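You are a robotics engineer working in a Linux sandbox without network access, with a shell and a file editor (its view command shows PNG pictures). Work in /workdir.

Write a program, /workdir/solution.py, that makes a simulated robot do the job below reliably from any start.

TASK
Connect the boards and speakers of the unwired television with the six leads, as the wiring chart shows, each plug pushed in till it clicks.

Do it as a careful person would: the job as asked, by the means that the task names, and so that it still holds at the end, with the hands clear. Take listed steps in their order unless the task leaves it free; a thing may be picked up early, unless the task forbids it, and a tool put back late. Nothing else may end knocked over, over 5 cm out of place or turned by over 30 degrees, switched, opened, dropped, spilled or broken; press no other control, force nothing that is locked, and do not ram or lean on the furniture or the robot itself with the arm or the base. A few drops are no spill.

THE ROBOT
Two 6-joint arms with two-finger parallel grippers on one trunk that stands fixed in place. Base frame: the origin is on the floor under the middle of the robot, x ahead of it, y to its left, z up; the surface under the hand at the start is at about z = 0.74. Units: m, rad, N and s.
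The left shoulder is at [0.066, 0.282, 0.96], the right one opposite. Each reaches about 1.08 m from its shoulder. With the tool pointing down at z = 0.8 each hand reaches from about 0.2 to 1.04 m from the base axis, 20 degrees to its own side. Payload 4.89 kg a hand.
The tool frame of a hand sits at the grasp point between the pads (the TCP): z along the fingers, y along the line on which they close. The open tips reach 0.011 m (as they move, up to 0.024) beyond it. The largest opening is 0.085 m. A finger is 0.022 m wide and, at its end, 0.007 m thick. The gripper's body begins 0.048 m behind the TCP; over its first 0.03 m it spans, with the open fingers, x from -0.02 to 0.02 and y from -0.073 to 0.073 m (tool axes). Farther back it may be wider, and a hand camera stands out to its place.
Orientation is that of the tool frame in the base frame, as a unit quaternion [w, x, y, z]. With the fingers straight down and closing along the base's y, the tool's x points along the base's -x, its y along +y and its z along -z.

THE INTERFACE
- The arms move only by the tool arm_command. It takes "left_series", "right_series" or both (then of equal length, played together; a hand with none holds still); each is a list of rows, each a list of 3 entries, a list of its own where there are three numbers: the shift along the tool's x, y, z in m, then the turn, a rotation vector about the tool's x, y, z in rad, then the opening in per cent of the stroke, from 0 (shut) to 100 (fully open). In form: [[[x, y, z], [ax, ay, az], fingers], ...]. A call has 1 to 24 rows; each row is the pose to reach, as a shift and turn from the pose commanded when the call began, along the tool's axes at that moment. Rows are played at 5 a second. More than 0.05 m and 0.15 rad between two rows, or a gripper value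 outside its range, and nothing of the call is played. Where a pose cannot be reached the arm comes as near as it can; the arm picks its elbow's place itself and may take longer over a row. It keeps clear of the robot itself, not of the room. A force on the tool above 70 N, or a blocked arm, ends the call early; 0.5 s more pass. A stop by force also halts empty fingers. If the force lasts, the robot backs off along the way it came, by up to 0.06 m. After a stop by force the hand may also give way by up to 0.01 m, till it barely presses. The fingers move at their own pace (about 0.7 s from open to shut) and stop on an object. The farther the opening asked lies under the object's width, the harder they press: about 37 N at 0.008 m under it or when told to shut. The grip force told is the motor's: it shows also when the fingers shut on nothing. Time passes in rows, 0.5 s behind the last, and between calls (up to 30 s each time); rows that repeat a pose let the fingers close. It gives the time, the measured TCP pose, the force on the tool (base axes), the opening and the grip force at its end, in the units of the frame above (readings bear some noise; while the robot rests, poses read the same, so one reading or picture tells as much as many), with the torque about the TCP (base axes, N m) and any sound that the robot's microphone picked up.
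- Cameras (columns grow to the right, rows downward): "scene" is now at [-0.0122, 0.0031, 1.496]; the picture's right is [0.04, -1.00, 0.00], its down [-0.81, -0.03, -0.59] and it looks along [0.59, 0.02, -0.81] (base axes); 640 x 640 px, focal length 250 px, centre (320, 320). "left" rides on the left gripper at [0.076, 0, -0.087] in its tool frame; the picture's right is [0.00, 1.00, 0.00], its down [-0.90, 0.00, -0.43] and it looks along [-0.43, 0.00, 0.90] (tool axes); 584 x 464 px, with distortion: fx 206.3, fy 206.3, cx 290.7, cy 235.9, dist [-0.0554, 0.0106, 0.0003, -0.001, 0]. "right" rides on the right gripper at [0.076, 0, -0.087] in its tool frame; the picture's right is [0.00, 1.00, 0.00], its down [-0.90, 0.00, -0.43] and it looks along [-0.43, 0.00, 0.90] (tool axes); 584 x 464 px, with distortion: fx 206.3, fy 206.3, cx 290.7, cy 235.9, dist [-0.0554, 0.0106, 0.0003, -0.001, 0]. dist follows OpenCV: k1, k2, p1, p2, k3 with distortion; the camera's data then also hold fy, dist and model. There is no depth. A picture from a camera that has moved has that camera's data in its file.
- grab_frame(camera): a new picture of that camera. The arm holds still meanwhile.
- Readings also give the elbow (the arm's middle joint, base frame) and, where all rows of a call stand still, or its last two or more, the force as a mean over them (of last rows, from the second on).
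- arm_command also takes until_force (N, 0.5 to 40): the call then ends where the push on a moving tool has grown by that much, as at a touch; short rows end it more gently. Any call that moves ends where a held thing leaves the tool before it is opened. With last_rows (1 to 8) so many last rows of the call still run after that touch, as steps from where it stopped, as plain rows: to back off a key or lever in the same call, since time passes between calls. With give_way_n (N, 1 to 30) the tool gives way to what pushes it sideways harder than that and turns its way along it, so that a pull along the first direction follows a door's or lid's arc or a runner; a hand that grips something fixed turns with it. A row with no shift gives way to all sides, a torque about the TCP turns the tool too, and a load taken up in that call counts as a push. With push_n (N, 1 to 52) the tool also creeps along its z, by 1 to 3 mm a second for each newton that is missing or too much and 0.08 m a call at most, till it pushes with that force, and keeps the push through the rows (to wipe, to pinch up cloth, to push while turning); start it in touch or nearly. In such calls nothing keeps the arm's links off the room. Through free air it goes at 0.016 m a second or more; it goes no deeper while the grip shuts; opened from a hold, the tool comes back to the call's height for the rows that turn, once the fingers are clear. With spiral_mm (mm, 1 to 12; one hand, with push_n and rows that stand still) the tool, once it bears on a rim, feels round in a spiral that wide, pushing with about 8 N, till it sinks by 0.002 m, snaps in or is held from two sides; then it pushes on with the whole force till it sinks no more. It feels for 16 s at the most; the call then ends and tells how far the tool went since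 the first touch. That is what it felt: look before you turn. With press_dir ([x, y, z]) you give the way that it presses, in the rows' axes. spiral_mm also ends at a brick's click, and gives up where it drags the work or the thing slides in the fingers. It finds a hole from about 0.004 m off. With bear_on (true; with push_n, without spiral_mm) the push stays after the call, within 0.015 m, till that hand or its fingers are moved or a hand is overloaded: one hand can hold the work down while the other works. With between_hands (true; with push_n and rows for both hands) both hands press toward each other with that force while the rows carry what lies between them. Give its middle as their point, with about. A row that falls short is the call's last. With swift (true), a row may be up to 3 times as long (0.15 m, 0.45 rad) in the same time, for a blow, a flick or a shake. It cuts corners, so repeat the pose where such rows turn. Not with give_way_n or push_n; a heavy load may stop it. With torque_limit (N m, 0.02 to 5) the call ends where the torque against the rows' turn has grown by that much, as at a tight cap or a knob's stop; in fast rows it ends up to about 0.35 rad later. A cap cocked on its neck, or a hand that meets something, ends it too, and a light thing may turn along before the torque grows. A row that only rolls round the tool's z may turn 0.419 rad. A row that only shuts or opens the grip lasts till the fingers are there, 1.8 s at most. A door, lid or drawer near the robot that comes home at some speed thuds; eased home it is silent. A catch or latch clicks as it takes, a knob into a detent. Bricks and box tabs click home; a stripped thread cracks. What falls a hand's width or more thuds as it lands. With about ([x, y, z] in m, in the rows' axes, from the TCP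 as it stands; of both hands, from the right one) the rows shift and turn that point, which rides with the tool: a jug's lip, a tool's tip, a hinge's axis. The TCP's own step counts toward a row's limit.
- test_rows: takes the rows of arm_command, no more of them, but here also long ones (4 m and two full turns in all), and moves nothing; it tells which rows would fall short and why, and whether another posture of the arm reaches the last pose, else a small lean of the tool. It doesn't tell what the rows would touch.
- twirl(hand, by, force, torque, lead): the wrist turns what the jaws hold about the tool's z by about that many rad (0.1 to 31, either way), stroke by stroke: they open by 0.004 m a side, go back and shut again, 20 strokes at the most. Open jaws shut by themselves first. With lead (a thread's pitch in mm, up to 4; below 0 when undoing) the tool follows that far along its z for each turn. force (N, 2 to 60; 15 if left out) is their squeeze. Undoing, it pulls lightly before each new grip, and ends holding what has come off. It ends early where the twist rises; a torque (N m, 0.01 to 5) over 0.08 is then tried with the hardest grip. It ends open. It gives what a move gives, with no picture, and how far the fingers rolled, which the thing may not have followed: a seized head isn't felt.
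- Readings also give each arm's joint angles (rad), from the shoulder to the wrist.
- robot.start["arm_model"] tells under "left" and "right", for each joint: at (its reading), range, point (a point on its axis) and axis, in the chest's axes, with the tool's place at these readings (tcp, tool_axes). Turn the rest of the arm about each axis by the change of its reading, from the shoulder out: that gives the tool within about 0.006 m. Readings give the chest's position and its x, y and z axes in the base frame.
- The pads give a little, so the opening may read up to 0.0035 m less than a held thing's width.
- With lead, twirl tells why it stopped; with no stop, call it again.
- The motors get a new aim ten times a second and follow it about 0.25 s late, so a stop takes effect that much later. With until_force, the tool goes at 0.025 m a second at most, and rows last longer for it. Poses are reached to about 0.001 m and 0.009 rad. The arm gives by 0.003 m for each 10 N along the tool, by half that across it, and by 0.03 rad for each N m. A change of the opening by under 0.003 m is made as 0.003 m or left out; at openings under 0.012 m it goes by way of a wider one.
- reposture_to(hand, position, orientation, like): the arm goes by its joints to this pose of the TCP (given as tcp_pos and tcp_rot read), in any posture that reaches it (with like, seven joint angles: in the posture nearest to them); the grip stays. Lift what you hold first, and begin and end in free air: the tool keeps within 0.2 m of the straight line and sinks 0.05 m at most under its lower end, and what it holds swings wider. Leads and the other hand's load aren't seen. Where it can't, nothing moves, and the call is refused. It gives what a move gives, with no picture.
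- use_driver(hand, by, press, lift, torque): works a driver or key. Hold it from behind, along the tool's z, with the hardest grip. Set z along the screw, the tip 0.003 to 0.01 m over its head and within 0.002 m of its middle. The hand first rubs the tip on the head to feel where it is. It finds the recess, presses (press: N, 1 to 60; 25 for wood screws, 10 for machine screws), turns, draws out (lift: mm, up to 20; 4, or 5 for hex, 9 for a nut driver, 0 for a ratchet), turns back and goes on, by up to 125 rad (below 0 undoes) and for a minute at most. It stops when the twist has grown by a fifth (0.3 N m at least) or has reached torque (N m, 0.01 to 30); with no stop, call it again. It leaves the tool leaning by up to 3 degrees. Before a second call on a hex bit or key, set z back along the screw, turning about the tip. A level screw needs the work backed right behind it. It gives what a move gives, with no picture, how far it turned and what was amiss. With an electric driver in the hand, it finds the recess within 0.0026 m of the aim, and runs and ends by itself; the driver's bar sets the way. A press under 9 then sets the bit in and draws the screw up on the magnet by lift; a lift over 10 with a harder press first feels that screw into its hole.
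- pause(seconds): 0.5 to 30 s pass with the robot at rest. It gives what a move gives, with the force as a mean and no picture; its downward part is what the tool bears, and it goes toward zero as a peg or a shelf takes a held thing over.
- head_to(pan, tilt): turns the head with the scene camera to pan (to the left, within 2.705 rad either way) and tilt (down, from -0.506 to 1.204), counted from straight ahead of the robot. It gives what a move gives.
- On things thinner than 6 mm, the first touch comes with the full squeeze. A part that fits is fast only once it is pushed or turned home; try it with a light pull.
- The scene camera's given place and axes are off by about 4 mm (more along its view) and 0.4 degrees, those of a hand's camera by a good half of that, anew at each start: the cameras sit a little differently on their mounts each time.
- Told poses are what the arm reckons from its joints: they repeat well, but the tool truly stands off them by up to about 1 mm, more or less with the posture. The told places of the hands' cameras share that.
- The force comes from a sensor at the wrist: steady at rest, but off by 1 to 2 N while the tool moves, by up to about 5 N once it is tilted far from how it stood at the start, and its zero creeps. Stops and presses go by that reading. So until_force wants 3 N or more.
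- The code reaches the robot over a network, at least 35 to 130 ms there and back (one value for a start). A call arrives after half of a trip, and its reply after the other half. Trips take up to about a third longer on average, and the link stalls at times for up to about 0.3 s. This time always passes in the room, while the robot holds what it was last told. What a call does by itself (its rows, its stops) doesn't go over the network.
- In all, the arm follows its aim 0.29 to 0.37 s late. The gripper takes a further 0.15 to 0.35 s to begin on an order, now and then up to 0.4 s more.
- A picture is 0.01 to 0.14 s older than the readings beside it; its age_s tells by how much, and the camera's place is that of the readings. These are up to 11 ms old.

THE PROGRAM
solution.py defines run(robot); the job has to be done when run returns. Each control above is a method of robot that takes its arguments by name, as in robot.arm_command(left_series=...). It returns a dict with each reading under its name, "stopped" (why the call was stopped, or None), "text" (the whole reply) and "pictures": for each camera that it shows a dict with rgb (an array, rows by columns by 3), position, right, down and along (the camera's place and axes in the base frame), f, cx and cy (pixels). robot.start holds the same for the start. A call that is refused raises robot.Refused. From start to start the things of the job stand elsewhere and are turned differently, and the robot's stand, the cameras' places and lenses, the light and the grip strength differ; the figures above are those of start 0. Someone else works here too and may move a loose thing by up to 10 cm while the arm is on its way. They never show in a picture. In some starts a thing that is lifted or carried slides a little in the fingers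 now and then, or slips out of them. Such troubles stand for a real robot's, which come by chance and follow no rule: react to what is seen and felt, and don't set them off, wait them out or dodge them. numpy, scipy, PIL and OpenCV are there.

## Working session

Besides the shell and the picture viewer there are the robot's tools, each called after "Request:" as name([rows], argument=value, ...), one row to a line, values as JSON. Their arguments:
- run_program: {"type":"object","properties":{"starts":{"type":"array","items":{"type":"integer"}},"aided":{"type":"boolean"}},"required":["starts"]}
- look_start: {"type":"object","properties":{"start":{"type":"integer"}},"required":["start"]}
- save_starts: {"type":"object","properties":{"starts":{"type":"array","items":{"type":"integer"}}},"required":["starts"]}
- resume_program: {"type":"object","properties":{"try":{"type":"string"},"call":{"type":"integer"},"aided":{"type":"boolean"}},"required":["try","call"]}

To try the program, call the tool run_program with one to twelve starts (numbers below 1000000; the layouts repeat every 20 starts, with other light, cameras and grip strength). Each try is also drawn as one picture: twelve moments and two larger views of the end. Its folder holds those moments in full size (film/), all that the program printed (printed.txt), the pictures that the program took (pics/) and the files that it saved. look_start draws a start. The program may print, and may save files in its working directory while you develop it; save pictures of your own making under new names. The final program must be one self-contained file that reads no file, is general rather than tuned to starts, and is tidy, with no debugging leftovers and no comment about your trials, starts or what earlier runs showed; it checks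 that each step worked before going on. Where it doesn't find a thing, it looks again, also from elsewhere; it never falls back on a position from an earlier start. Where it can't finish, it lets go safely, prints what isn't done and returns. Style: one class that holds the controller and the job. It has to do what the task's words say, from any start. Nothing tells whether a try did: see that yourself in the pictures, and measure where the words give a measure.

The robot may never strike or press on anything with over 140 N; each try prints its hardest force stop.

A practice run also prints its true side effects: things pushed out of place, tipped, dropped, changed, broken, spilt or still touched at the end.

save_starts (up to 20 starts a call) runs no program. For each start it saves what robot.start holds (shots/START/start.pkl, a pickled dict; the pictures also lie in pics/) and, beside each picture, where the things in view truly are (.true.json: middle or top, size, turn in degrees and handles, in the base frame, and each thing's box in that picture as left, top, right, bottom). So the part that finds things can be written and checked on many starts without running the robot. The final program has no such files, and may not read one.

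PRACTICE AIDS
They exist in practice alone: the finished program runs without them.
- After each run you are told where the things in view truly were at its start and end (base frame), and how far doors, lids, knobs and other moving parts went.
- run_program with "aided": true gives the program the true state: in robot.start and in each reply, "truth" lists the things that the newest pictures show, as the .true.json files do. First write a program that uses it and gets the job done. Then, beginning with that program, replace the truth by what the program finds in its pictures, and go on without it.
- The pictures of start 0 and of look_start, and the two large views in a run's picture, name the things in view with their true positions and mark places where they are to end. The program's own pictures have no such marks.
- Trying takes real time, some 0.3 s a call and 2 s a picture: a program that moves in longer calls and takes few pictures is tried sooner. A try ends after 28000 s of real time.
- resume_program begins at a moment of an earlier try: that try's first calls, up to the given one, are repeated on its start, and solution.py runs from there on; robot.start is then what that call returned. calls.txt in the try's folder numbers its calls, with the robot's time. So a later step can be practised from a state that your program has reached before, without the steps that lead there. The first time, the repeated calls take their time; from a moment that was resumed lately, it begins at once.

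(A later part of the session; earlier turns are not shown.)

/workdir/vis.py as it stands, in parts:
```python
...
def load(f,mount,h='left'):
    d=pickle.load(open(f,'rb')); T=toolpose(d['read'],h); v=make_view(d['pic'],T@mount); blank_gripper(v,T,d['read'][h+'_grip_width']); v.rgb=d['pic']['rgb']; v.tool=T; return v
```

Request:
run_program(starts=[0,3,10])

```text
start 0: the program ran to its end; ended at 878 s after 379 calls; force stops 0; side effects: none; picture: runs/009_start0/film.png
truly, at the start (base frame, m): white lead middle [0.678, -0.199, 0.751]; white lead plug middle [0.584, -0.194, 0.752], turned -2.0 degrees; white lead plug middle [0.772, -0.203, 0.752], turned 176.0 degrees; red lead middle [0.64, 0.42, 0.751]; red lead plug middle [0.523, 0.42, 0.752], turned 0.0 degrees; red lead plug middle [0.757, 0.42, 0.752], turned -180.0 degrees; yellow lead middle [0.64, 0.48, 0.751]; yellow lead plug middle [0.536, 0.48, 0.752], turned 5.0 degrees; yellow lead plug middle [0.744, 0.48, 0.752], turned 175.0 degrees; grey lead middle [0.675, -0.258, 0.751]; grey lead plug middle [0.568, -0.253, 0.752], turned -5.0 degrees; grey lead plug middle [0.781, -0.264, 0.752], turned 179.0 degrees; blue lead middle [0.672, -0.313, 0.75]; blue lead plug middle [0.536, -0.307, 0.752], turned -9.0 degrees; blue lead plug middle [0.808, -0.32, 0.752], turned 176.0 degrees; green lead middle [0.64, 0.54, 0.751]
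truly, at the end (base frame, m): white lead middle [0.728, 0.132, 0.773]; white lead plug middle [0.733, 0.057, 0.778], turned -46.0 degrees; red lead middle [0.681, 0.145, 0.772]; red lead plug middle [0.699, 0.247, 0.778], turned 61.0 degrees; red lead plug middle [0.689, 0.056, 0.778], turned 121.0 degrees; yellow lead middle [0.605, 0.231, 0.775]; yellow lead plug middle [0.651, 0.247, 0.778], turned 42.0 degrees; grey lead middle [0.67, 0.177, 0.768]; grey lead plug middle [0.64, 0.075, 0.769], turned 83.0 degrees; blue lead middle [0.614, 0.18, 0.769]; blue lead plug middle [0.611, 0.054, 0.778], turned 125.0 degrees; green lead middle [0.547, 0.096, 0.772]; green lead plug middle [0.577, 0.054, 0.778], turned 165.0 degrees; green lead plug middle [0.521, 0.052, 0.778], turned 38.0 degrees; yellow cloth middle [0.62, 0.734, 0.76], its own corners [[0.527, 0.803, 0.741], [0.562, 0.702, 0.741], [0.683, 0.639, 0.741], [0.613, 0.82, 0.758]], 22% lying open
)
196 c314 t727 L grasp (left 1 0)
197 c316 t731 L before grip grey p55 ((0.30 <64.3 144.6 36.6|91.0 -0.0 0.0>))
198 c316 t731 L plug grey p55 ((0.30 <64.3 144.5 38.2|91.9 -0.0 0.0>))
199 c319 t739 L touch 2.79
200 c321 t742 L width 23.60
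Trouble: the fingers do not hold the grey plug
201 c326 t750 L candidates red p56 ((0.45 <-115.4 292.4 12.5|178.5 -0.0 0.0>) (0.44 <-115.4 292.3 12.5|178.3 -0.0 0.0>) (0.08 <-128.3 290.6 12.5|167.8 -0.0 0.0>) (0.07 <-128.5 290.2 12.5|175.5 -0.0 0.0>))
202 c328 t756 L plug red p57 ((0.40 <-115.5 292.4 11.4|179.4 -0.0 0.0>))
203 c328 t756 L grasp (left 1 0)
204 c330 t763 L before grip red p58 ((0.43 <-115.5 292.4 11.4|179.4 -0.0 0.0>))
205 c330 t763 L plug red p58 ((0.40 <-115.6 292.1 10.9|179.0 -0.0 0.0>))
206 c333 t773 L touch 1.22
207 c335 t776 L width 22.80
208 c336 t778 L width 22.80
209 c338 t786 L width 23.20
210 c342 t797 L width 23.20
211 c343 t797 L held red p59 (0.26) <0.7 0.2 0.0|0.0 -0.0 0.0>
212 c343 t797 L socket power, supply outlet p59 (0.43) <-3.3 0.1 0.0|-0.0 -0.0 0.0>
213 c345 t804 L roof <-3.0 0.3 6.7|0.2 0.2 0.0>
214 c346 t806 L front <-9.3 -0.6 0.2|-0.3 0.2 0.0>
215 c347 t809 L push 0 [-4.69 0.33 0.48] [12.48 -1.57 -2.70] False
216 c348 t810 L push 2 [-3.49 0.31 0.38] [14.89 -1.01 -2.40] False
217 c349 t812 L push 4 [-1.22 0.05 0.36] [14.61 0.80 -3.00] True
218 c350 t813 L seated <-1.1 -0.0 0.3|-0.3 -0.0 0.0>
219 c354 t820 L candidates red p60 ((0.47 <67.8 -120.0 37.5|-84.8 -0.0 0.0>) (0.47 <67.7 -120.0 37.5|-84.6 -0.0 0.0>) (0.22 <66.8 -110.3 37.5|95.8 -0.0 0.0>) (0.11 <24.0 -68.8 37.5|-20.6 -0.0 0.0>))
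220 c356 t825 L plug red p61 ((0.40 <67.7 -119.9 35.7|-84.7 -0.0 0.0>))
221 c356 t825 L grasp (left 1 0)
222 c359 t834 L before grip red p62 ((0.45 <67.7 -119.9 35.7|-84.7 -0.0 0.0>))
223 c359 t834 L plug red p62 ((0.40 <67.7 -119.9 34.7|-84.9 -0.0 0.0>))
224 c362 t843 L touch 3.05
225 c364 t846 L width 22.80
226 c365 t848 L width 22.80
227 c367 t852 L width 22.80
228 c368 t852 L held red p63 (0.28) <1.1 -0.3 0.0|0.0 -0.0 0.0>
229 c368 t852 L socket main SUPPLY p63 (0.46) <5.0 1.0 0.0|0.0 -0.0 0.0>
230 c370 t858 L roof <-2.4 -0.4 6.6|-0.3 -0.2 0.1>
231 c371 t861 L front <-9.3 1.0 0.2|0.2 0.2 0.1>
232 c372 t864 L push 0 [-4.04 -0.37 0.58] [9.74 2.86 -4.60] False
233 c373 t865 L push 2 [-3.00 -0.47 0.34] [12.96 3.92 -5.10] False
234 c374 t866 L push 4 [0.13 -0.34 0.46] [9.47 4.87 -4.60] True
235 c375 t867 L seated <0.2 -0.3 0.5|0.3 0.3 0.2>
Not plugged: ['key board']
real 1428 s, 379 calls, 63 pictures

start 3: the program ran to its end; ended at 953 s after 408 calls; force stops 0; side effects: none; picture: runs/009_start3/film.png
truly, at the start (base frame, m): white lead middle [0.777, -0.188, 0.751]; white lead plug middle [0.683, -0.184, 0.752], turned -2.0 degrees; white lead plug middle [0.871, -0.192, 0.752], turned 177.0 degrees; red lead middle [0.74, 0.42, 0.751]; red lead plug middle [0.623, 0.42, 0.752], turned 0.0 degrees; red lead plug middle [0.857, 0.42, 0.752], turned -180.0 degrees; yellow lead middle [0.74, 0.48, 0.751]; yellow lead plug middle [0.636, 0.48, 0.752], turned 5.0 degrees; yellow lead plug middle [0.844, 0.48, 0.752], turned 175.0 degrees; grey lead middle [0.774, -0.248, 0.751]; grey lead plug middle [0.668, -0.244, 0.752], turned -5.0 degrees; grey lead plug middle [0.881, -0.252, 0.752], turned 179.0 degrees; blue lead middle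 [0.772, -0.303, 0.75]; blue lead plug middle [0.635, -0.297, 0.752], turned -8.0 degrees; blue lead plug middle [0.908, -0.309, 0.752], turned 177.0 degrees; green lead middle [0.74, 0.54, 0.751]
truly, at the end (base frame, m): white lead middle [0.83, 0.118, 0.773]; white lead plug middle [0.838, 0.041, 0.778], turned -19.0 degrees; white lead plug middle [0.858, 0.152, 0.778], turned -177.0 degrees; red lead middle [0.779, 0.133, 0.773]; red lead plug middle [0.808, 0.232, 0.778], turned -41.0 degrees; red lead plug middle [0.794, 0.041, 0.778], turned -157.0 degrees; yellow lead middle [0.715, 0.218, 0.772]; yellow lead plug middle [0.688, 0.298, 0.778], turned -101.0 degrees; yellow lead plug middle [0.76, 0.233, 0.778], turned 1.0 degrees; grey lead middle [0.784, 0.163, 0.768]; grey lead plug middle [0.741, 0.066, 0.769], turned 69.0 degrees; blue lead middle [0.712, 0.158, 0.768]; blue lead plug middle [0.716, 0.041, 0.778], turned 49.0 degrees; blue lead plug middle [0.632, 0.194, 0.768], turned 59.0 degrees; green lead middle [0.653, 0.084, 0.772]; green lead plug middle [0.682, 0.041, 0.778], turned -177.0 degrees
 t818 L push 8 [3.22 0.07 0.07] [17.80 0.19 -1.50] False
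211 c349 t819 L push 10 [5.02 0.25 0.07] [18.30 2.09 -1.60] True
212 c350 t820 L seated <5.1 0.3 0.1|0.4 0.1 0.1>
213 c354 t828 L candidates red p64 ((0.43 <-126.0 302.8 12.5|-179.9 -0.0 0.0>) (0.42 <-126.2 302.8 12.5|-179.0 -0.0 0.0>) (0.18 <-116.6 302.4 12.5|-5.0 -0.0 0.0>) (0.11 <-49.8 228.9 12.5|94.9 -0.0 0.0>))
214 c356 t834 L plug red p65 ((0.44 <-126.0 302.9 10.5|-179.7 -0.0 0.0>))
215 c356 t834 L grasp (left 1 0)
216 c358 t840 L before grip red p66 ((0.45 <-126.0 302.9 10.5|-179.7 -0.0 0.0>))
217 c358 t840 L plug red p66 ((0.44 <-126.2 302.9 11.1|-179.7 -0.0 0.0>))
218 c361 t850 L touch 1.68
219 c363 t852 L width 23.20
220 c364 t854 L width 23.20
221 c366 t862 L width 22.80
222 c370 t874 L width 22.80
223 c371 t874 L held red p67 (0.27) <0.8 0.2 0.0|0.0 -0.0 0.0>
224 c371 t874 L socket power, supply outlet p67 (0.44) <-4.7 -0.5 0.0|-0.0 -0.0 0.0>
225 c373 t879 L roof <-2.8 0.0 7.7|0.1 -0.0 0.2>
   ! None ['heard: pop']
226 c374 t882 L front <-9.3 0.5 -0.4|0.1 -0.0 0.2>
227 c375 t885 L push 0 [-3.44 0.02 0.30] [9.70 -1.71 -0.20] False
228 c376 t886 L push 2 [-2.70 0.18 0.26] [12.80 -0.81 0.10] False
229 c377 t887 L push 4 [-0.70 0.18 0.36] [10.00 -0.31 -0.30] True
230 c378 t888 L seated <0.0 0.1 0.3|0.0 -0.1 -0.1>
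231 c382 t895 L candidates red p68 ((0.45 <67.1 -121.1 37.5|-82.0 -0.0 0.0>) (0.44 <67.1 -121.2 37.5|-81.9 -0.0 0.0>) (0.29 <65.8 -121.1 37.5|-82.0 -0.0 0.0>) (0.17 <65.9 -111.1 37.5|96.8 -0.0 0.0>))
232 c384 t900 L plug red p69 ((0.46 <67.0 -121.2 35.7|-83.0 -0.0 0.0>))
233 c384 t900 L grasp (left 1 0)
234 c387 t909 L before grip red p70 ((0.43 <67.0 -121.2 35.7|-83.0 -0.0 0.0>))
235 c387 t909 L plug red p70 ((0.44 <66.7 -121.2 36.6|-83.7 -0.0 0.0>))
236 c390 t918 L touch 1.74
237 c392 t920 L width 23.20
238 c393 t922 L width 23.20
239 c395 t926 L width 23.20
240 c396 t926 L held red p71 (0.30) <1.2 0.1 0.0|0.0 -0.0 0.0>
241 c396 t926 L socket main SUPPLY p71 (0.46) <5.4 0.6 0.0|-0.0 -0.0 0.0>
242 c398 t932 L roof <-2.4 0.1 7.2|0.0 0.2 0.3>
243 c399 t935 L front <-9.1 -0.3 -0.1|0.0 -0.4 -0.1>
244 c400 t938 L push 0 [-4.04 -0.26 0.24] [9.40 3.49 -1.80] False
245 c401 t939 L push 2 [-3.07 -0.51 0.52] [12.20 4.49 -2.30] False
246 c402 t940 L push 4 [-2.66 -0.41 0.56] [13.90 2.49 -2.30] False
247 c403 t941 L push 6 [0.60 -0.27 0.30] [12.50 2.39 -2.10] True
248 c404 t942 L seated <0.5 -0.2 0.3|-0.0 -0.2 -0.1>
Not plugged: ['key board', 'left speaker']
real 1593 s, 408 calls, 71 pictures

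start 10: the program ran to its end; ended at 747 s after 322 calls; force stops 0; side effects: none; picture: runs/009_start10/film.png
truly, at the start (base frame, m): white lead middle [0.802, -0.106, 0.751]; white lead plug middle [0.708, -0.107, 0.752], turned 1.0 degrees; white lead plug middle [0.896, -0.105, 0.752], turned 180.0 degrees; red lead middle [0.79, 0.52, 0.751]; red lead plug middle [0.673, 0.52, 0.752], turned 0.0 degrees; red lead plug middle [0.906, 0.52, 0.752], turned -180.0 degrees; yellow lead middle [0.79, 0.58, 0.751]; yellow lead plug middle [0.686, 0.58, 0.752], turned 5.0 degrees; yellow lead plug middle [0.894, 0.58, 0.752], turned 175.0 degrees; grey lead middle [0.803, -0.166, 0.751]; grey lead plug middle [0.696, -0.167, 0.752], turned -1.0 degrees; grey lead plug middle [0.91, -0.164, 0.752], turned -178.0 degrees; blue lead middle [0.804, -0.221, 0.75]; blue lead plug middle [0.667, -0.223, 0.752], turned -5.0 degrees; blue lead plug middle [0.94, -0.219, 0.752], turned 180.0 degrees; green lead middle [0.79, 0.64, 0.751]
truly, at the end (base frame, m): white lead middle [0.849, 0.26, 0.773]; white lead plug middle [0.852, 0.183, 0.778], turned -18.0 degrees; red lead middle [0.79, 0.521, 0.751]; red lead plug middle [0.673, 0.522, 0.752], turned -1.0 degrees; yellow lead middle [0.738, 0.367, 0.771]; yellow lead plug middle [0.716, 0.448, 0.778], turned 99.0 degrees; grey lead middle [0.772, 0.293, 0.768]; blue lead middle [0.746, 0.324, 0.768]

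171 c280 t644 L candidates grey p53 ((0.32 <-29.3 -40.5 27.5|-74.1 -0.0 0.0>) (0.31 <-29.8 -40.5 27.5|-78.2 -0.0 0.0>) (0.21 <-31.6 -30.6 27.5|98.9 -0.0 0.0>) (0.20 <-31.9 -30.6 27.5|99.9 -0.0 0.0>))
172 c282 t650 L plug grey p54 ((0.31 <-29.5 -40.6 32.4|-76.6 -0.0 0.0>))
173 c282 t650 L grasp (right -1 -20)
174 c287 t667 R before grip grey p55 ((0.33 <-29.5 -40.6 32.4|-76.6 -0.0 0.0>))
175 c287 t667 R plug grey p55 ((0.32 <-29.9 -41.4 35.2|-76.7 -11.0 -4.2>))
   ! stopped in row 3 (right hand): the force on the tool changed by as much as was asked; the commanded pose now lies on the row's line, as far along as the tool got ['heard: pop']
176 c290 t675 R touch 11.48
Trouble: something is in the fingers' way at the grey plug
177 c295 t688 L candidates red p56 ((0.45 <-127.3 291.8 12.5|178.3 -0.0 0.0>) (0.45 <-127.5 292.1 12.5|177.1 -0.0 0.0>) (0.19 <-117.5 291.6 12.5|-0.6 -0.0 0.0>) (0.10 <-54.3 277.8 12.5|78.7 -0.0 0.0>))
178 c297 t694 L plug red p57 ((0.44 <-127.6 291.8 11.4|177.9 -0.0 0.0>))
179 c297 t694 L grasp (left 1 0)
180 c299 t698 L before grip red p58 ((0.42 <-127.6 291.8 11.4|177.9 -0.0 0.0>))
181 c299 t698 L plug red p58 ((0.43 <-127.6 291.9 10.8|178.3 -0.0 0.0>))
182 c302 t705 L touch 17.06
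Trouble: something is in the fingers' way at the red plug
183 c304 t707 L candidates red p59 ((0.47 <-127.5 291.9 12.5|178.7 -0.0 0.0>) (0.46 <-127.5 292.1 12.5|179.0 -0.0 0.0>) (0.44 <-127.4 291.7 12.5|179.0 -0.0 0.0>) (0.43 <-127.5 291.6 12.5|179.4 -0.0 0.0>))
184 c306 t712 L plug red p60 ((0.44 <-127.7 291.9 10.9|178.6 -0.0 0.0>))
185 c306 t712 L grasp (left 1 0)
186 c308 t716 L before grip red p61 ((0.43 <-127.7 291.9 10.9|178.6 -0.0 0.0>))
187 c308 t716 L plug red p61 ((0.43 <-127.6 291.8 10.7|178.1 -0.0 0.0>))
188 c311 t723 L touch 17.51
Trouble: something is in the fingers' way at the red plug
189 c313 t725 L candidates red p62 ((0.47 <-127.4 291.7 12.5|178.4 -0.0 0.0>) (0.46 <-127.5 292.2 12.5|177.4 -0.0 0.0>) (0.45 <-127.5 292.2 12.5|176.5 -0.0 0.0>) (0.44 <-127.5 291.7 12.5|179.2 -0.0 0.0>))
190 c315 t731 L plug red p63 ((0.44 <-127.6 292.2 10.5|178.6 -0.0 0.0>))
191 c315 t731 L grasp (left 1 0)
192 c317 t735 L before grip red p64 ((0.42 <-127.6 292.2 10.5|178.6 -0.0 0.0>))
193 c317 t735 L plug red p64 ((0.43 <-127.6 292.0 11.0|177.2 -0.0 0.0>))
194 c320 t741 L touch 16.77
Trouble: something is in the fingers' way at the red plug
Not plugged: ['key board', 'left speaker', 'main SUPPLY', 'power, supply outlet']
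real 1197 s, 322 calls, 64 pictures
```

```bash
cd /workdir; ls -la --time-style=full-iso runs/009_start*/n004.pkl | awk '{print $7,$9}'; cat > brief.py <<'EOF'
import sys,re
# compact log: one line per step
out=[];line=''
for l in open(sys.argv[1]+'/printed.txt'):
    l=l.rstrip(); m=re.match(r'(\d+) c(\d+) t(\d+) (\w) (\w+) ?(.*)',l)
    if not m:
        out.append(line); line=''; out.append('   '+l[:170].replace('; the commanded pose now lies on the row\'s line, as far along as the tool got','')); continue
    n,c,t,h,tag,r=m.groups()
    if tag=='candidates':
        out.append(line); f=re.findall(r'\((-?[\d.]+) <',r); line='%s c%s %s %s [%s]'%(n,c,h,' '.join(r.split()[:2]),f[0] if f else '')
    elif tag=='plug':
        f=re.search(r'\(\((-?[\d.]+) <(.*?)\|(.*?)>',r); p=[round(float(x)) for x in f[2].split()+f[3].split()]
        new=' {%s %s}'%(f[1],','.join(map(str,p if p[4] or p[5] else p[:4])))
        line=re.sub(r' \{[^}]*\}(?= [LR][+-])','',line)+new
    elif tag=='grasp': f=r.strip('()').split(); line+=' %s%s%s'%(f[0][0].upper(),'+' if f[1]=='1' else '-',f[2].lstrip('-') if f[1]=='-1' and f[2][0]=='-' else f[2]) if len(f)>2 else ' NOGRASP'
    elif tag=='touch': line+=' tch'+r[:-1]
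    elif tag=='width':
        if 'w'+r[:2] not in line: line+=' w'+r[:-1]
    elif tag=='held': f=re.search(r'\((-?[\d.]+)\) <(.*?)\|(.*?)>',r); line+=' held%s(%s,p%s)'%(f[1],f[2].split()[0],f[3].split()[1])
    elif tag=='socket': f=re.search(r'(.*) p\d+ \((-?[\d.]+)\) <(.*?)\|',r); line+=' %s%s(%s)'%(f[1][-6:],f[2],','.join(f[3].split()[:2]))
    elif tag=='roof': line+=' roof'+r.split('|')[0].split()[-1]+' push'
    elif tag=='push': f=re.findall(r'-?[\d.]+',r); line+=' %.0f:%.0f'%(float(f[1]),float(f[4]))+('!' if 'True' in r else '')
    elif tag in('front','before','seated'): pass
    else: out.append(line); line='%s c%s %s %s %s'%(n,c,h,tag,r[:150])
print('\n'.join(l for l in out+[line] if l))
EOF
for s in 0 3 10; do echo == $s; python3 brief.py runs/009_start$s; done
```

```text
15:28:29.798078205 runs/009_start0/n004.pkl
15:28:28.213098416 runs/009_start10/n004.pkl
15:28:31.705132036 runs/009_start3/n004.pkl
== 0
1 c3 R mount 0.39 [-1.04 -3.21 0.38]
2 c6 L mount 0.43 [1.96 1.27 -1.40]
3 c14 L set 0.11 0.16 <644.7 129.6 740.0|-0.2 -0.0 0.0> [0.39 0.41 0.44 0.42 0.41 0.41 0.46 0.51 0.50 0.40 0.39 0.33]
4 c16 L white p6 [0.56] L+0 {0.56 -65,-324,12,177} tch0.7 w26.8 w27.2 held0.26(-0.0,p-0.0)  PANEL0.52(0.6,1.7) roof6.6 push -4:10 -4:11 -0:10!
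22 c44 L white p10 [0.50] L-0 {0.32 50,114,27,112} tch1.1 w27.2 held0.22(-0.2,p-0.0)  board0.38(-1.0,0.4) roof6.6 push -3:12 -3:15 0:11!
39 c69 L blue p14 [0.41] L+0 {0.41 -113,-437,12,177} tch0.4 w10.8 w11.2 held0.22(1.3,p-0.0) n LEFT0.46(1.0,1.8) roof8.7 push -3:8 -2:11 1:7!
57 c97 L blue p18 [0.37] L+0 {0.30 -46,183,28,134} tch0.8 w11.2 w10.8 held0.27(0.0,p-0.0) peaker0.41(0.1,0.6) roof7.8 push -4:9 -3:13 -1:11 2:10 3:13 6:11 held0.27(-0.0,p-0.0) peaker-0.00(-5.1,-2.7)
   Trouble: the left speaker socket is not where it was
80 c135 L set 0.05 0.11 <638.7 130.1 740.0|0.8 -0.0 0.0> [0.25 0.23 0.46 0.44 0.16 0.44 0.44 0.52 0.51 0.38 0.39 0.36]
81 c137 L blue p26 [0.42] L+0 {0.37 -81,149,27,162} tch0.9 w11.2 w10.8 held0.25(0.9,p-0.0) peaker0.43(0.5,0.2) roof7.1 push -4:9 -0:6!
97 c160 L yellow p30 [0.46] L+0 {0.44 -103,351,12,180} tch0.4 w15.2 w14.8 held0.25(0.3,p-0.0)  board0.29(1.0,0.1) roof7.2 push -3:11 -3:14 1:10!
115 c188 L yellow p34 [0.45] L-0 {0.33 -57,-25,28,-91} tch0.2 w14.8 w15.2 held0.14(-0.4,p-0.0) outlet0.33(-0.8,-0.0) roof6.8 push -4:9 -3:13 1:8!
132 c213 L green p38 [0.43] L+0 {0.38 -82,410,11,179} tch1.2 w11.2 w10.8 held0.23(0.9,p-0.0)  RIGHT0.44(0.5,0.9) roof7.5 push -3:10 0:8!
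149 c240 L green p42 [0.39] L+0 {0.32 -81,98,25,100} tch2.8 w11.2 held0.27(1.3,p-0.0) peaker0.42(0.7,1.0) roof6.5 push -3:9 -3:12 0:8!
166 c266 L grey p46 [0.50] L+0 {0.39 -81,-383,12,176} tch0.4 w18.8 held0.27(0.8,p-0.0) n KEYS0.48(0.5,1.0) roof6.6 push -4:15 -3:18 -1:18 2:17 2:19 5:19!
187 c297 L grey p50 [0.32] L+0 {0.29 63,143,37,90} tch1.0 w23.2
   Trouble: the fingers do not hold the grey plug
      ! None ['heard: pop']
194 c312 L grey p53 [0.38] L+0 {0.30 64,144,38,92} tch2.7 w23.6
   Trouble: the fingers do not hold the grey plug
201 c326 L red p56 [0.45] L+0 {0.40 -116,292,11,179} tch1.2 w22.8 w23.2 held0.26(0.7,p-0.0) outlet0.43(-3.3,0.1) roof6.7 push -5:12 -3:15 -1:15!
219 c354 L red p60 [0.47] L+0 {0.40 68,-120,35,-85} tch3.0 w22.8 held0.28(1.1,p-0.0) SUPPLY0.46(5.0,1.0) roof6.6 push -4:10 -3:13 0:9!
   Not plugged: ['key board']
   real 1428 s, 379 calls, 63 pictures
== 3
1 c3 R mount 0.28 [2.40 0.94 -2.15]
2 c6 L mount 0.42 [-0.96 -0.78 -5.17]
3 c14 L set 0.06 0.16 <745.7 130.3 740.0|0.0 -0.0 0.0> [0.39 0.41 0.42 0.45 0.40 0.44 0.16 0.37 0.48 0.46 0.41 0.36]
4 c16 L white p6 [0.56] L+0 {0.56 -67,-314,12,177} tch0.7 w26.8 held0.29(0.4,p-0.0)  PANEL0.49(1.0,0.3) roof7.6 push -4:9 -3:11 -3:13 1:11!
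23 c45 L white p10 [0.44] L-0 {0.27 46,112,28,113} tch1.1 w26.8 w27.2 held0.26(0.0,p-0.0)  board0.42(-0.9,-1.3) roof7.2 push -4:12 -3:15 0:12!
40 c70 L blue p14 [0.40] R+0 {0.36 -115,-427,15,177} w11.2 held0.21(-0.8,p-0.0) n LEFT0.46(-0.1,0.0) roof9.7 push -4:9 -3:10 1:7!
57 c102 R blue p18 [0.18] {0.13 -96,134,41,-5}
59 c106 R blue p20 [0.15] {0.13 -39,50,22,88}
61 c110 R blue p22 [0.27] L+0 {0.31 -118,79,29,-151} tch17.6
   Trouble: something is in the fingers' way at the blue plug
67 c122 L blue p25 [0.34] L+0 {0.37 -119,79,28,-150} tch18.9
   Trouble: something is in the fingers' way at the blue plug
73 c131 L yellow p28 [0.47] L+0 {0.45 -114,350,12,-180} tch0.8 w14.8 w15.2 held0.25(0.0,p-0.0)  board0.30(-0.1,-0.8) roof7.3 push -3:11 -3:14 0:9!
91 c159 L yellow p32 [0.46] L-0 {0.38 -60,-26,28,-91} tch0.9 w15.2 held0.13(-0.6,p-0.0) outlet0.33(-1.0,-0.8) roof7.7 push -4:10 -3:14 -0:12!
108 c184 L green p36 [0.40] L+0 {0.41 -94,410,12,-179} tch1.1 w10.8 w11.2 held0.25(1.5,p-0.0)  RIGHT0.40(0.8,0.7) roof8.0 push -3:9 -2:11 1:7!
126 c212 L green p40 [0.37] L+0 {0.34 -81,93,27,122} tch1.7 w11.2 held0.24(0.7,p-0.0) peaker0.42(1.1,0.7) roof7.5 push -3:10 0:7!
142 c237 L grey p44 [0.48] L+-5 {0.39 -82,-374,12,178} tch0.6 w18.8 w19.2 held0.25(0.3,p-0.0) n KEYS0.45(1.6,0.9) roof7.6 push -4:15 -3:18 -0:17 1:18 3:16 5:18 held0.24(-0.2,p-0.0) n KEYS0.00(-6.7,3.3)
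   Trouble: the main KEYS socket is not where it was
166 c278 L set -0.03 0.06 <745.5 124.0 740.0|0.1 -0.0 0.0> [0.25 0.25 0.42 0.47 0.12 0.22 0.17 0.35 0.47 0.18 0.20 0.42]
167 c280 L grey p52 [0.28] L+0 {0.30 6,-57,29,-97} tch0.4 w19.2 held0.23(0.1,p-0.0) n KEYS0.43(1.2,0.3) roof7.4 push -4:14 -3:18 -2:20 2:15 2:20 5:17 held0.23(-0.2,p-0.0) n KEYS0.02(-4.6,3.6)
   Trouble: the main KEYS socket is not where it was
191 c321 L set -0.05 0.06 <745.6 116.9 740.0|0.0 -0.0 0.0> [0.27 0.24 0.46 0.41 0.15 0.13 0.24 0.53 0.50 0.18 0.24 0.40]
192 c323 L grey p60 [0.26] L+0 {0.28 5,-58,29,-96} tch0.2 w19.2 held0.23(1.3,p-0.0) n KEYS0.43(0.7,0.4) roof7.7 push -3:15 -2:17 -2:20 0:20 3:18 5:18!
213 c354 L red p64 [0.43] L+0 {0.44 -126,303,11,-180} tch1.6 w23.2 w22.8 held0.27(0.8,p-0.0) outlet0.44(-4.7,-0.5) roof7.7 push
      ! None ['heard: pop']
 -3:10 -3:13 -1:10!
231 c382 L red p68 [0.45] L+0 {0.44 67,-121,37,-84} tch1.7 w23.2 held0.30(1.2,p-0.0) SUPPLY0.46(5.4,0.6) roof7.2 push -4:9 -3:12 -3:14 1:12!
   Not plugged: ['key board', 'left speaker']
   real 1593 s, 408 calls, 71 pictures
== 10
1 c3 R mount 0.37 [-2.33 -0.77 0.85]
2 c6 L mount 0.38 [-0.14 1.92 2.41]
3 c14 L set 0.05 0.11 <795.4 230.1 740.0|-0.1 -0.0 0.0> [0.36 0.41 0.40 0.40 0.39 0.38 0.42 0.57 0.47 0.36 0.37 0.35]
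4 c16 L white p6 [0.58] L+0 {0.56 -91,-338,11,-179} tch0.6 w26.8 w27.2 held0.28(0.3,p-0.0)  PANEL0.42(0.0,0.9) roof6.7 push -5:9 -4:11 -3:14 0:11!
23 c45 L white p10 [0.53] L-0 {0.41 48,114,27,112} tch0.8 w26.8 w27.2 held0.23(0.4,p-0.0)  board0.35(-1.5,-0.1) roof6.7 push -3:11 -2:14 0:11!
40 c70 L blue p14 [0.40] L+0 {0.39 -132,-453,11,-179} tch0.8 w10.8 w11.2 held0.21(0.8,p-0.0) n LEFT0.36(0.6,1.0) roof7.0 push -3:9 -3:13 1:10!
58 c98 L blue p18 [0.41] L+0 {0.38 -27,204,26,99} tch11.2
   Trouble: something is in the fingers' way at the blue plug
64 c108 L blue p21 [0.47] L+0 {0.42 -27,204,28,98} tch9.8
   Trouble: something is in the fingers' way at the blue plug
70 c117 L yellow p24 [0.48] L+0 {0.45 -115,350,11,-179} tch1.1 w15.2 w14.8 held0.20(0.6,p-0.0)  board0.40(0.7,-0.1) roof6.6 push -4:10 -3:12 0:10!
88 c145 L yellow p28 [0.44] L-0 {0.38 -55,-25,27,-89} tch0.6 w15.2 held0.17(-0.5,p-0.0) outlet0.32(-0.9,-0.3) roof6.9 push -4:9 -3:12 0:8!
105 c170 L green p32 [0.44] L+0 {0.42 -95,410,10,180} tch1.5 w10.8 w11.2 held0.20(0.9,p-0.0)  RIGHT0.35(0.6,1.1) roof6.5 push -4:9 -3:12 0:9!
123 c198 L green p36 [0.43] L+0 {0.38 -81,99,26,100} tch1.6 w10.8 held0.20(1.3,p-0.0) peaker0.32(1.0,0.7) roof6.0 push -4:10 -1:7!
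139 c223 L grey p40 [0.47] L+0 {0.42 -102,-398,11,-179} tch1.0 w18.9 w19.2 held0.23(0.0,p-0.0) n KEYS0.39(0.8,1.2) roof6.2 push -4:11 -3:13 -0:11!
157 c251 L grey p44 [0.15] {0.14 117,35,37,-2}
159 c255 L grey p46 [0.14]
160 c257 L grey p47 [0.25] {0.11 187,76,7,180} {0.12 178,111,28,178}
163 c263 L grey p50 [0.20] L+0 {0.17 8,-69,35,89,10,-2} tch2.1 w19.2
      ! stopped in row 8 (left hand): the held thing left the tool; the commanded pose is now the measured one []
   Trouble: stopped in row 8 (left hand): the held thing left the tool; the commanded pose is now the measured one
171 c280 L grey p53 [0.32] R-20 {0.32 -30,-41,35,-77,-11,-4}
      ! stopped in row 3 (right hand): the force on the tool changed by as much as was asked ['h
 tch11.4
   Trouble: something is in the fingers' way at the grey plug
177 c295 L red p56 [0.45] L+0 {0.43 -128,292,11,178} tch17.0
   Trouble: something is in the fingers' way at the red plug
183 c304 L red p59 [0.47] L+0 {0.43 -128,292,11,178} tch17.5
   Trouble: something is in the fingers' way at the red plug
189 c313 L red p62 [0.47] L+0 {0.43 -128,292,11,177} tch16.7
   Trouble: something is in the fingers' way at the red plug
   Not plugged: ['key board', 'left speaker', 'main SUPPLY', 'power, supply outlet']
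   real 1197 s, 322 calls, 64 pictures
```

```bash
cd /workdir && cat > nv.py <<'EOF'
# nv.py cols scale run:n[:i] ... : the views stored with notes
import sys,pickle,cv2,numpy as np,glob
cols=int(sys.argv[1]); sc=float(sys.argv[2]); ims=[]
for a in sys.argv[3:]:
    f=a.split(':'); d=glob.glob('runs/%s*'%f[0])[0] if '_' not in f[0] else 'runs/'+f[0].replace('_','_start')
    t=pickle.load(open('%s/n%03d.pkl'%(d,int(f[1])),'rb')); im=t[2][int(f[2]) if len(f)>2 else -1]['rgb'][:380,:,::-1]
    im=cv2.resize(np.ascontiguousarray(im),None,fx=sc,fy=sc,interpolation=cv2.INTER_CUBIC); cv2.putText(im,a+' '+t[0],(5,15),0,0.5,(0,255,255),1); ims.append(im)
while len(ims)%cols: ims.append(ims[0]*0)
cv2.imwrite('v/a.png',np.vstack([np.hstack(ims[i:i+cols]) for i in range(0,len(ims),cols)]))
EOF
python3 nv.py 3 1 009_0:187 009_0:219 009_3:61 009_3:50 009_10:58 009_10:157 009_10:180 009_0:149 009_0:57; grep -n "push\|front\|roof" runs/009_start0/printed.txt | sed -n '17,24p;58,66p' | cut -d' ' -f1,5-; grep -n "push\|front\|roof" runs/009_start3/printed.txt | sed -n '38,45p' | cut -d' ' -f1,5-
```

```text
69:69 front <-9.6 -0.3 0.2|0.1 0.1 -0.0>
70:70 push 0 [-3.97 -0.03 0.37] [8.71 -2.37 -0.20] False
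71:71 push 2 [-3.36 0.27 0.61] [12.51 -1.85 0.20] False
72:72 push 4 [-0.71 0.18 0.54] [11.31 -2.06 0.50] False
73:73 push 6 [2.23 0.19 0.67] [9.71 -2.46 -0.70] False
74:74 push 8 [3.04 0.30 0.41] [12.81 -3.05 0.60] False
75:75 push 10 [5.88 0.61 0.44] [10.91 -2.66 0.20] False
93:92 roof <-3.2 -0.2 7.1|-0.2 -0.1 0.1>
220:216 push 2 [-3.49 0.31 0.38] [14.89 -1.01 -2.40] False
221:217 push 4 [-1.22 0.05 0.36] [14.61 0.80 -3.00] True
234:230 roof <-2.4 -0.4 6.6|-0.3 -0.2 0.1>
235:231 front <-9.3 1.0 0.2|0.2 0.2 0.1>
236:232 push 0 [-4.04 -0.37 0.58] [9.74 2.86 -4.60] False
237:233 push 2 [-3.00 -0.47 0.34] [12.96 3.92 -5.10] False
238:234 push 4 [0.13 -0.34 0.46] [9.47 4.87 -4.60] True
158:156 push 0 [-3.84 -0.26 0.26] [15.40 0.70 -1.10] False
159:157 push 2 [-2.90 -0.39 0.43] [17.90 -1.40 -1.50] False
160:158 push 4 [-0.20 -0.31 0.43] [17.40 -0.40 -1.60] False
161:159 push 6 [0.77 -0.24 0.21] [18.40 0.80 -2.10] False
162:160 push 8 [3.00 -0.41 0.13] [16.10 0.60 -0.90] False
163:161 push 10 [4.80 -0.30 0.33] [17.50 1.30 -1.50] False
182:179 roof <-5.9 1.5 7.4|-0.1 0.6 -0.2>
183:180 front <-7.2 -1.1 0.6|-0.1 -0.3 0.0>
```

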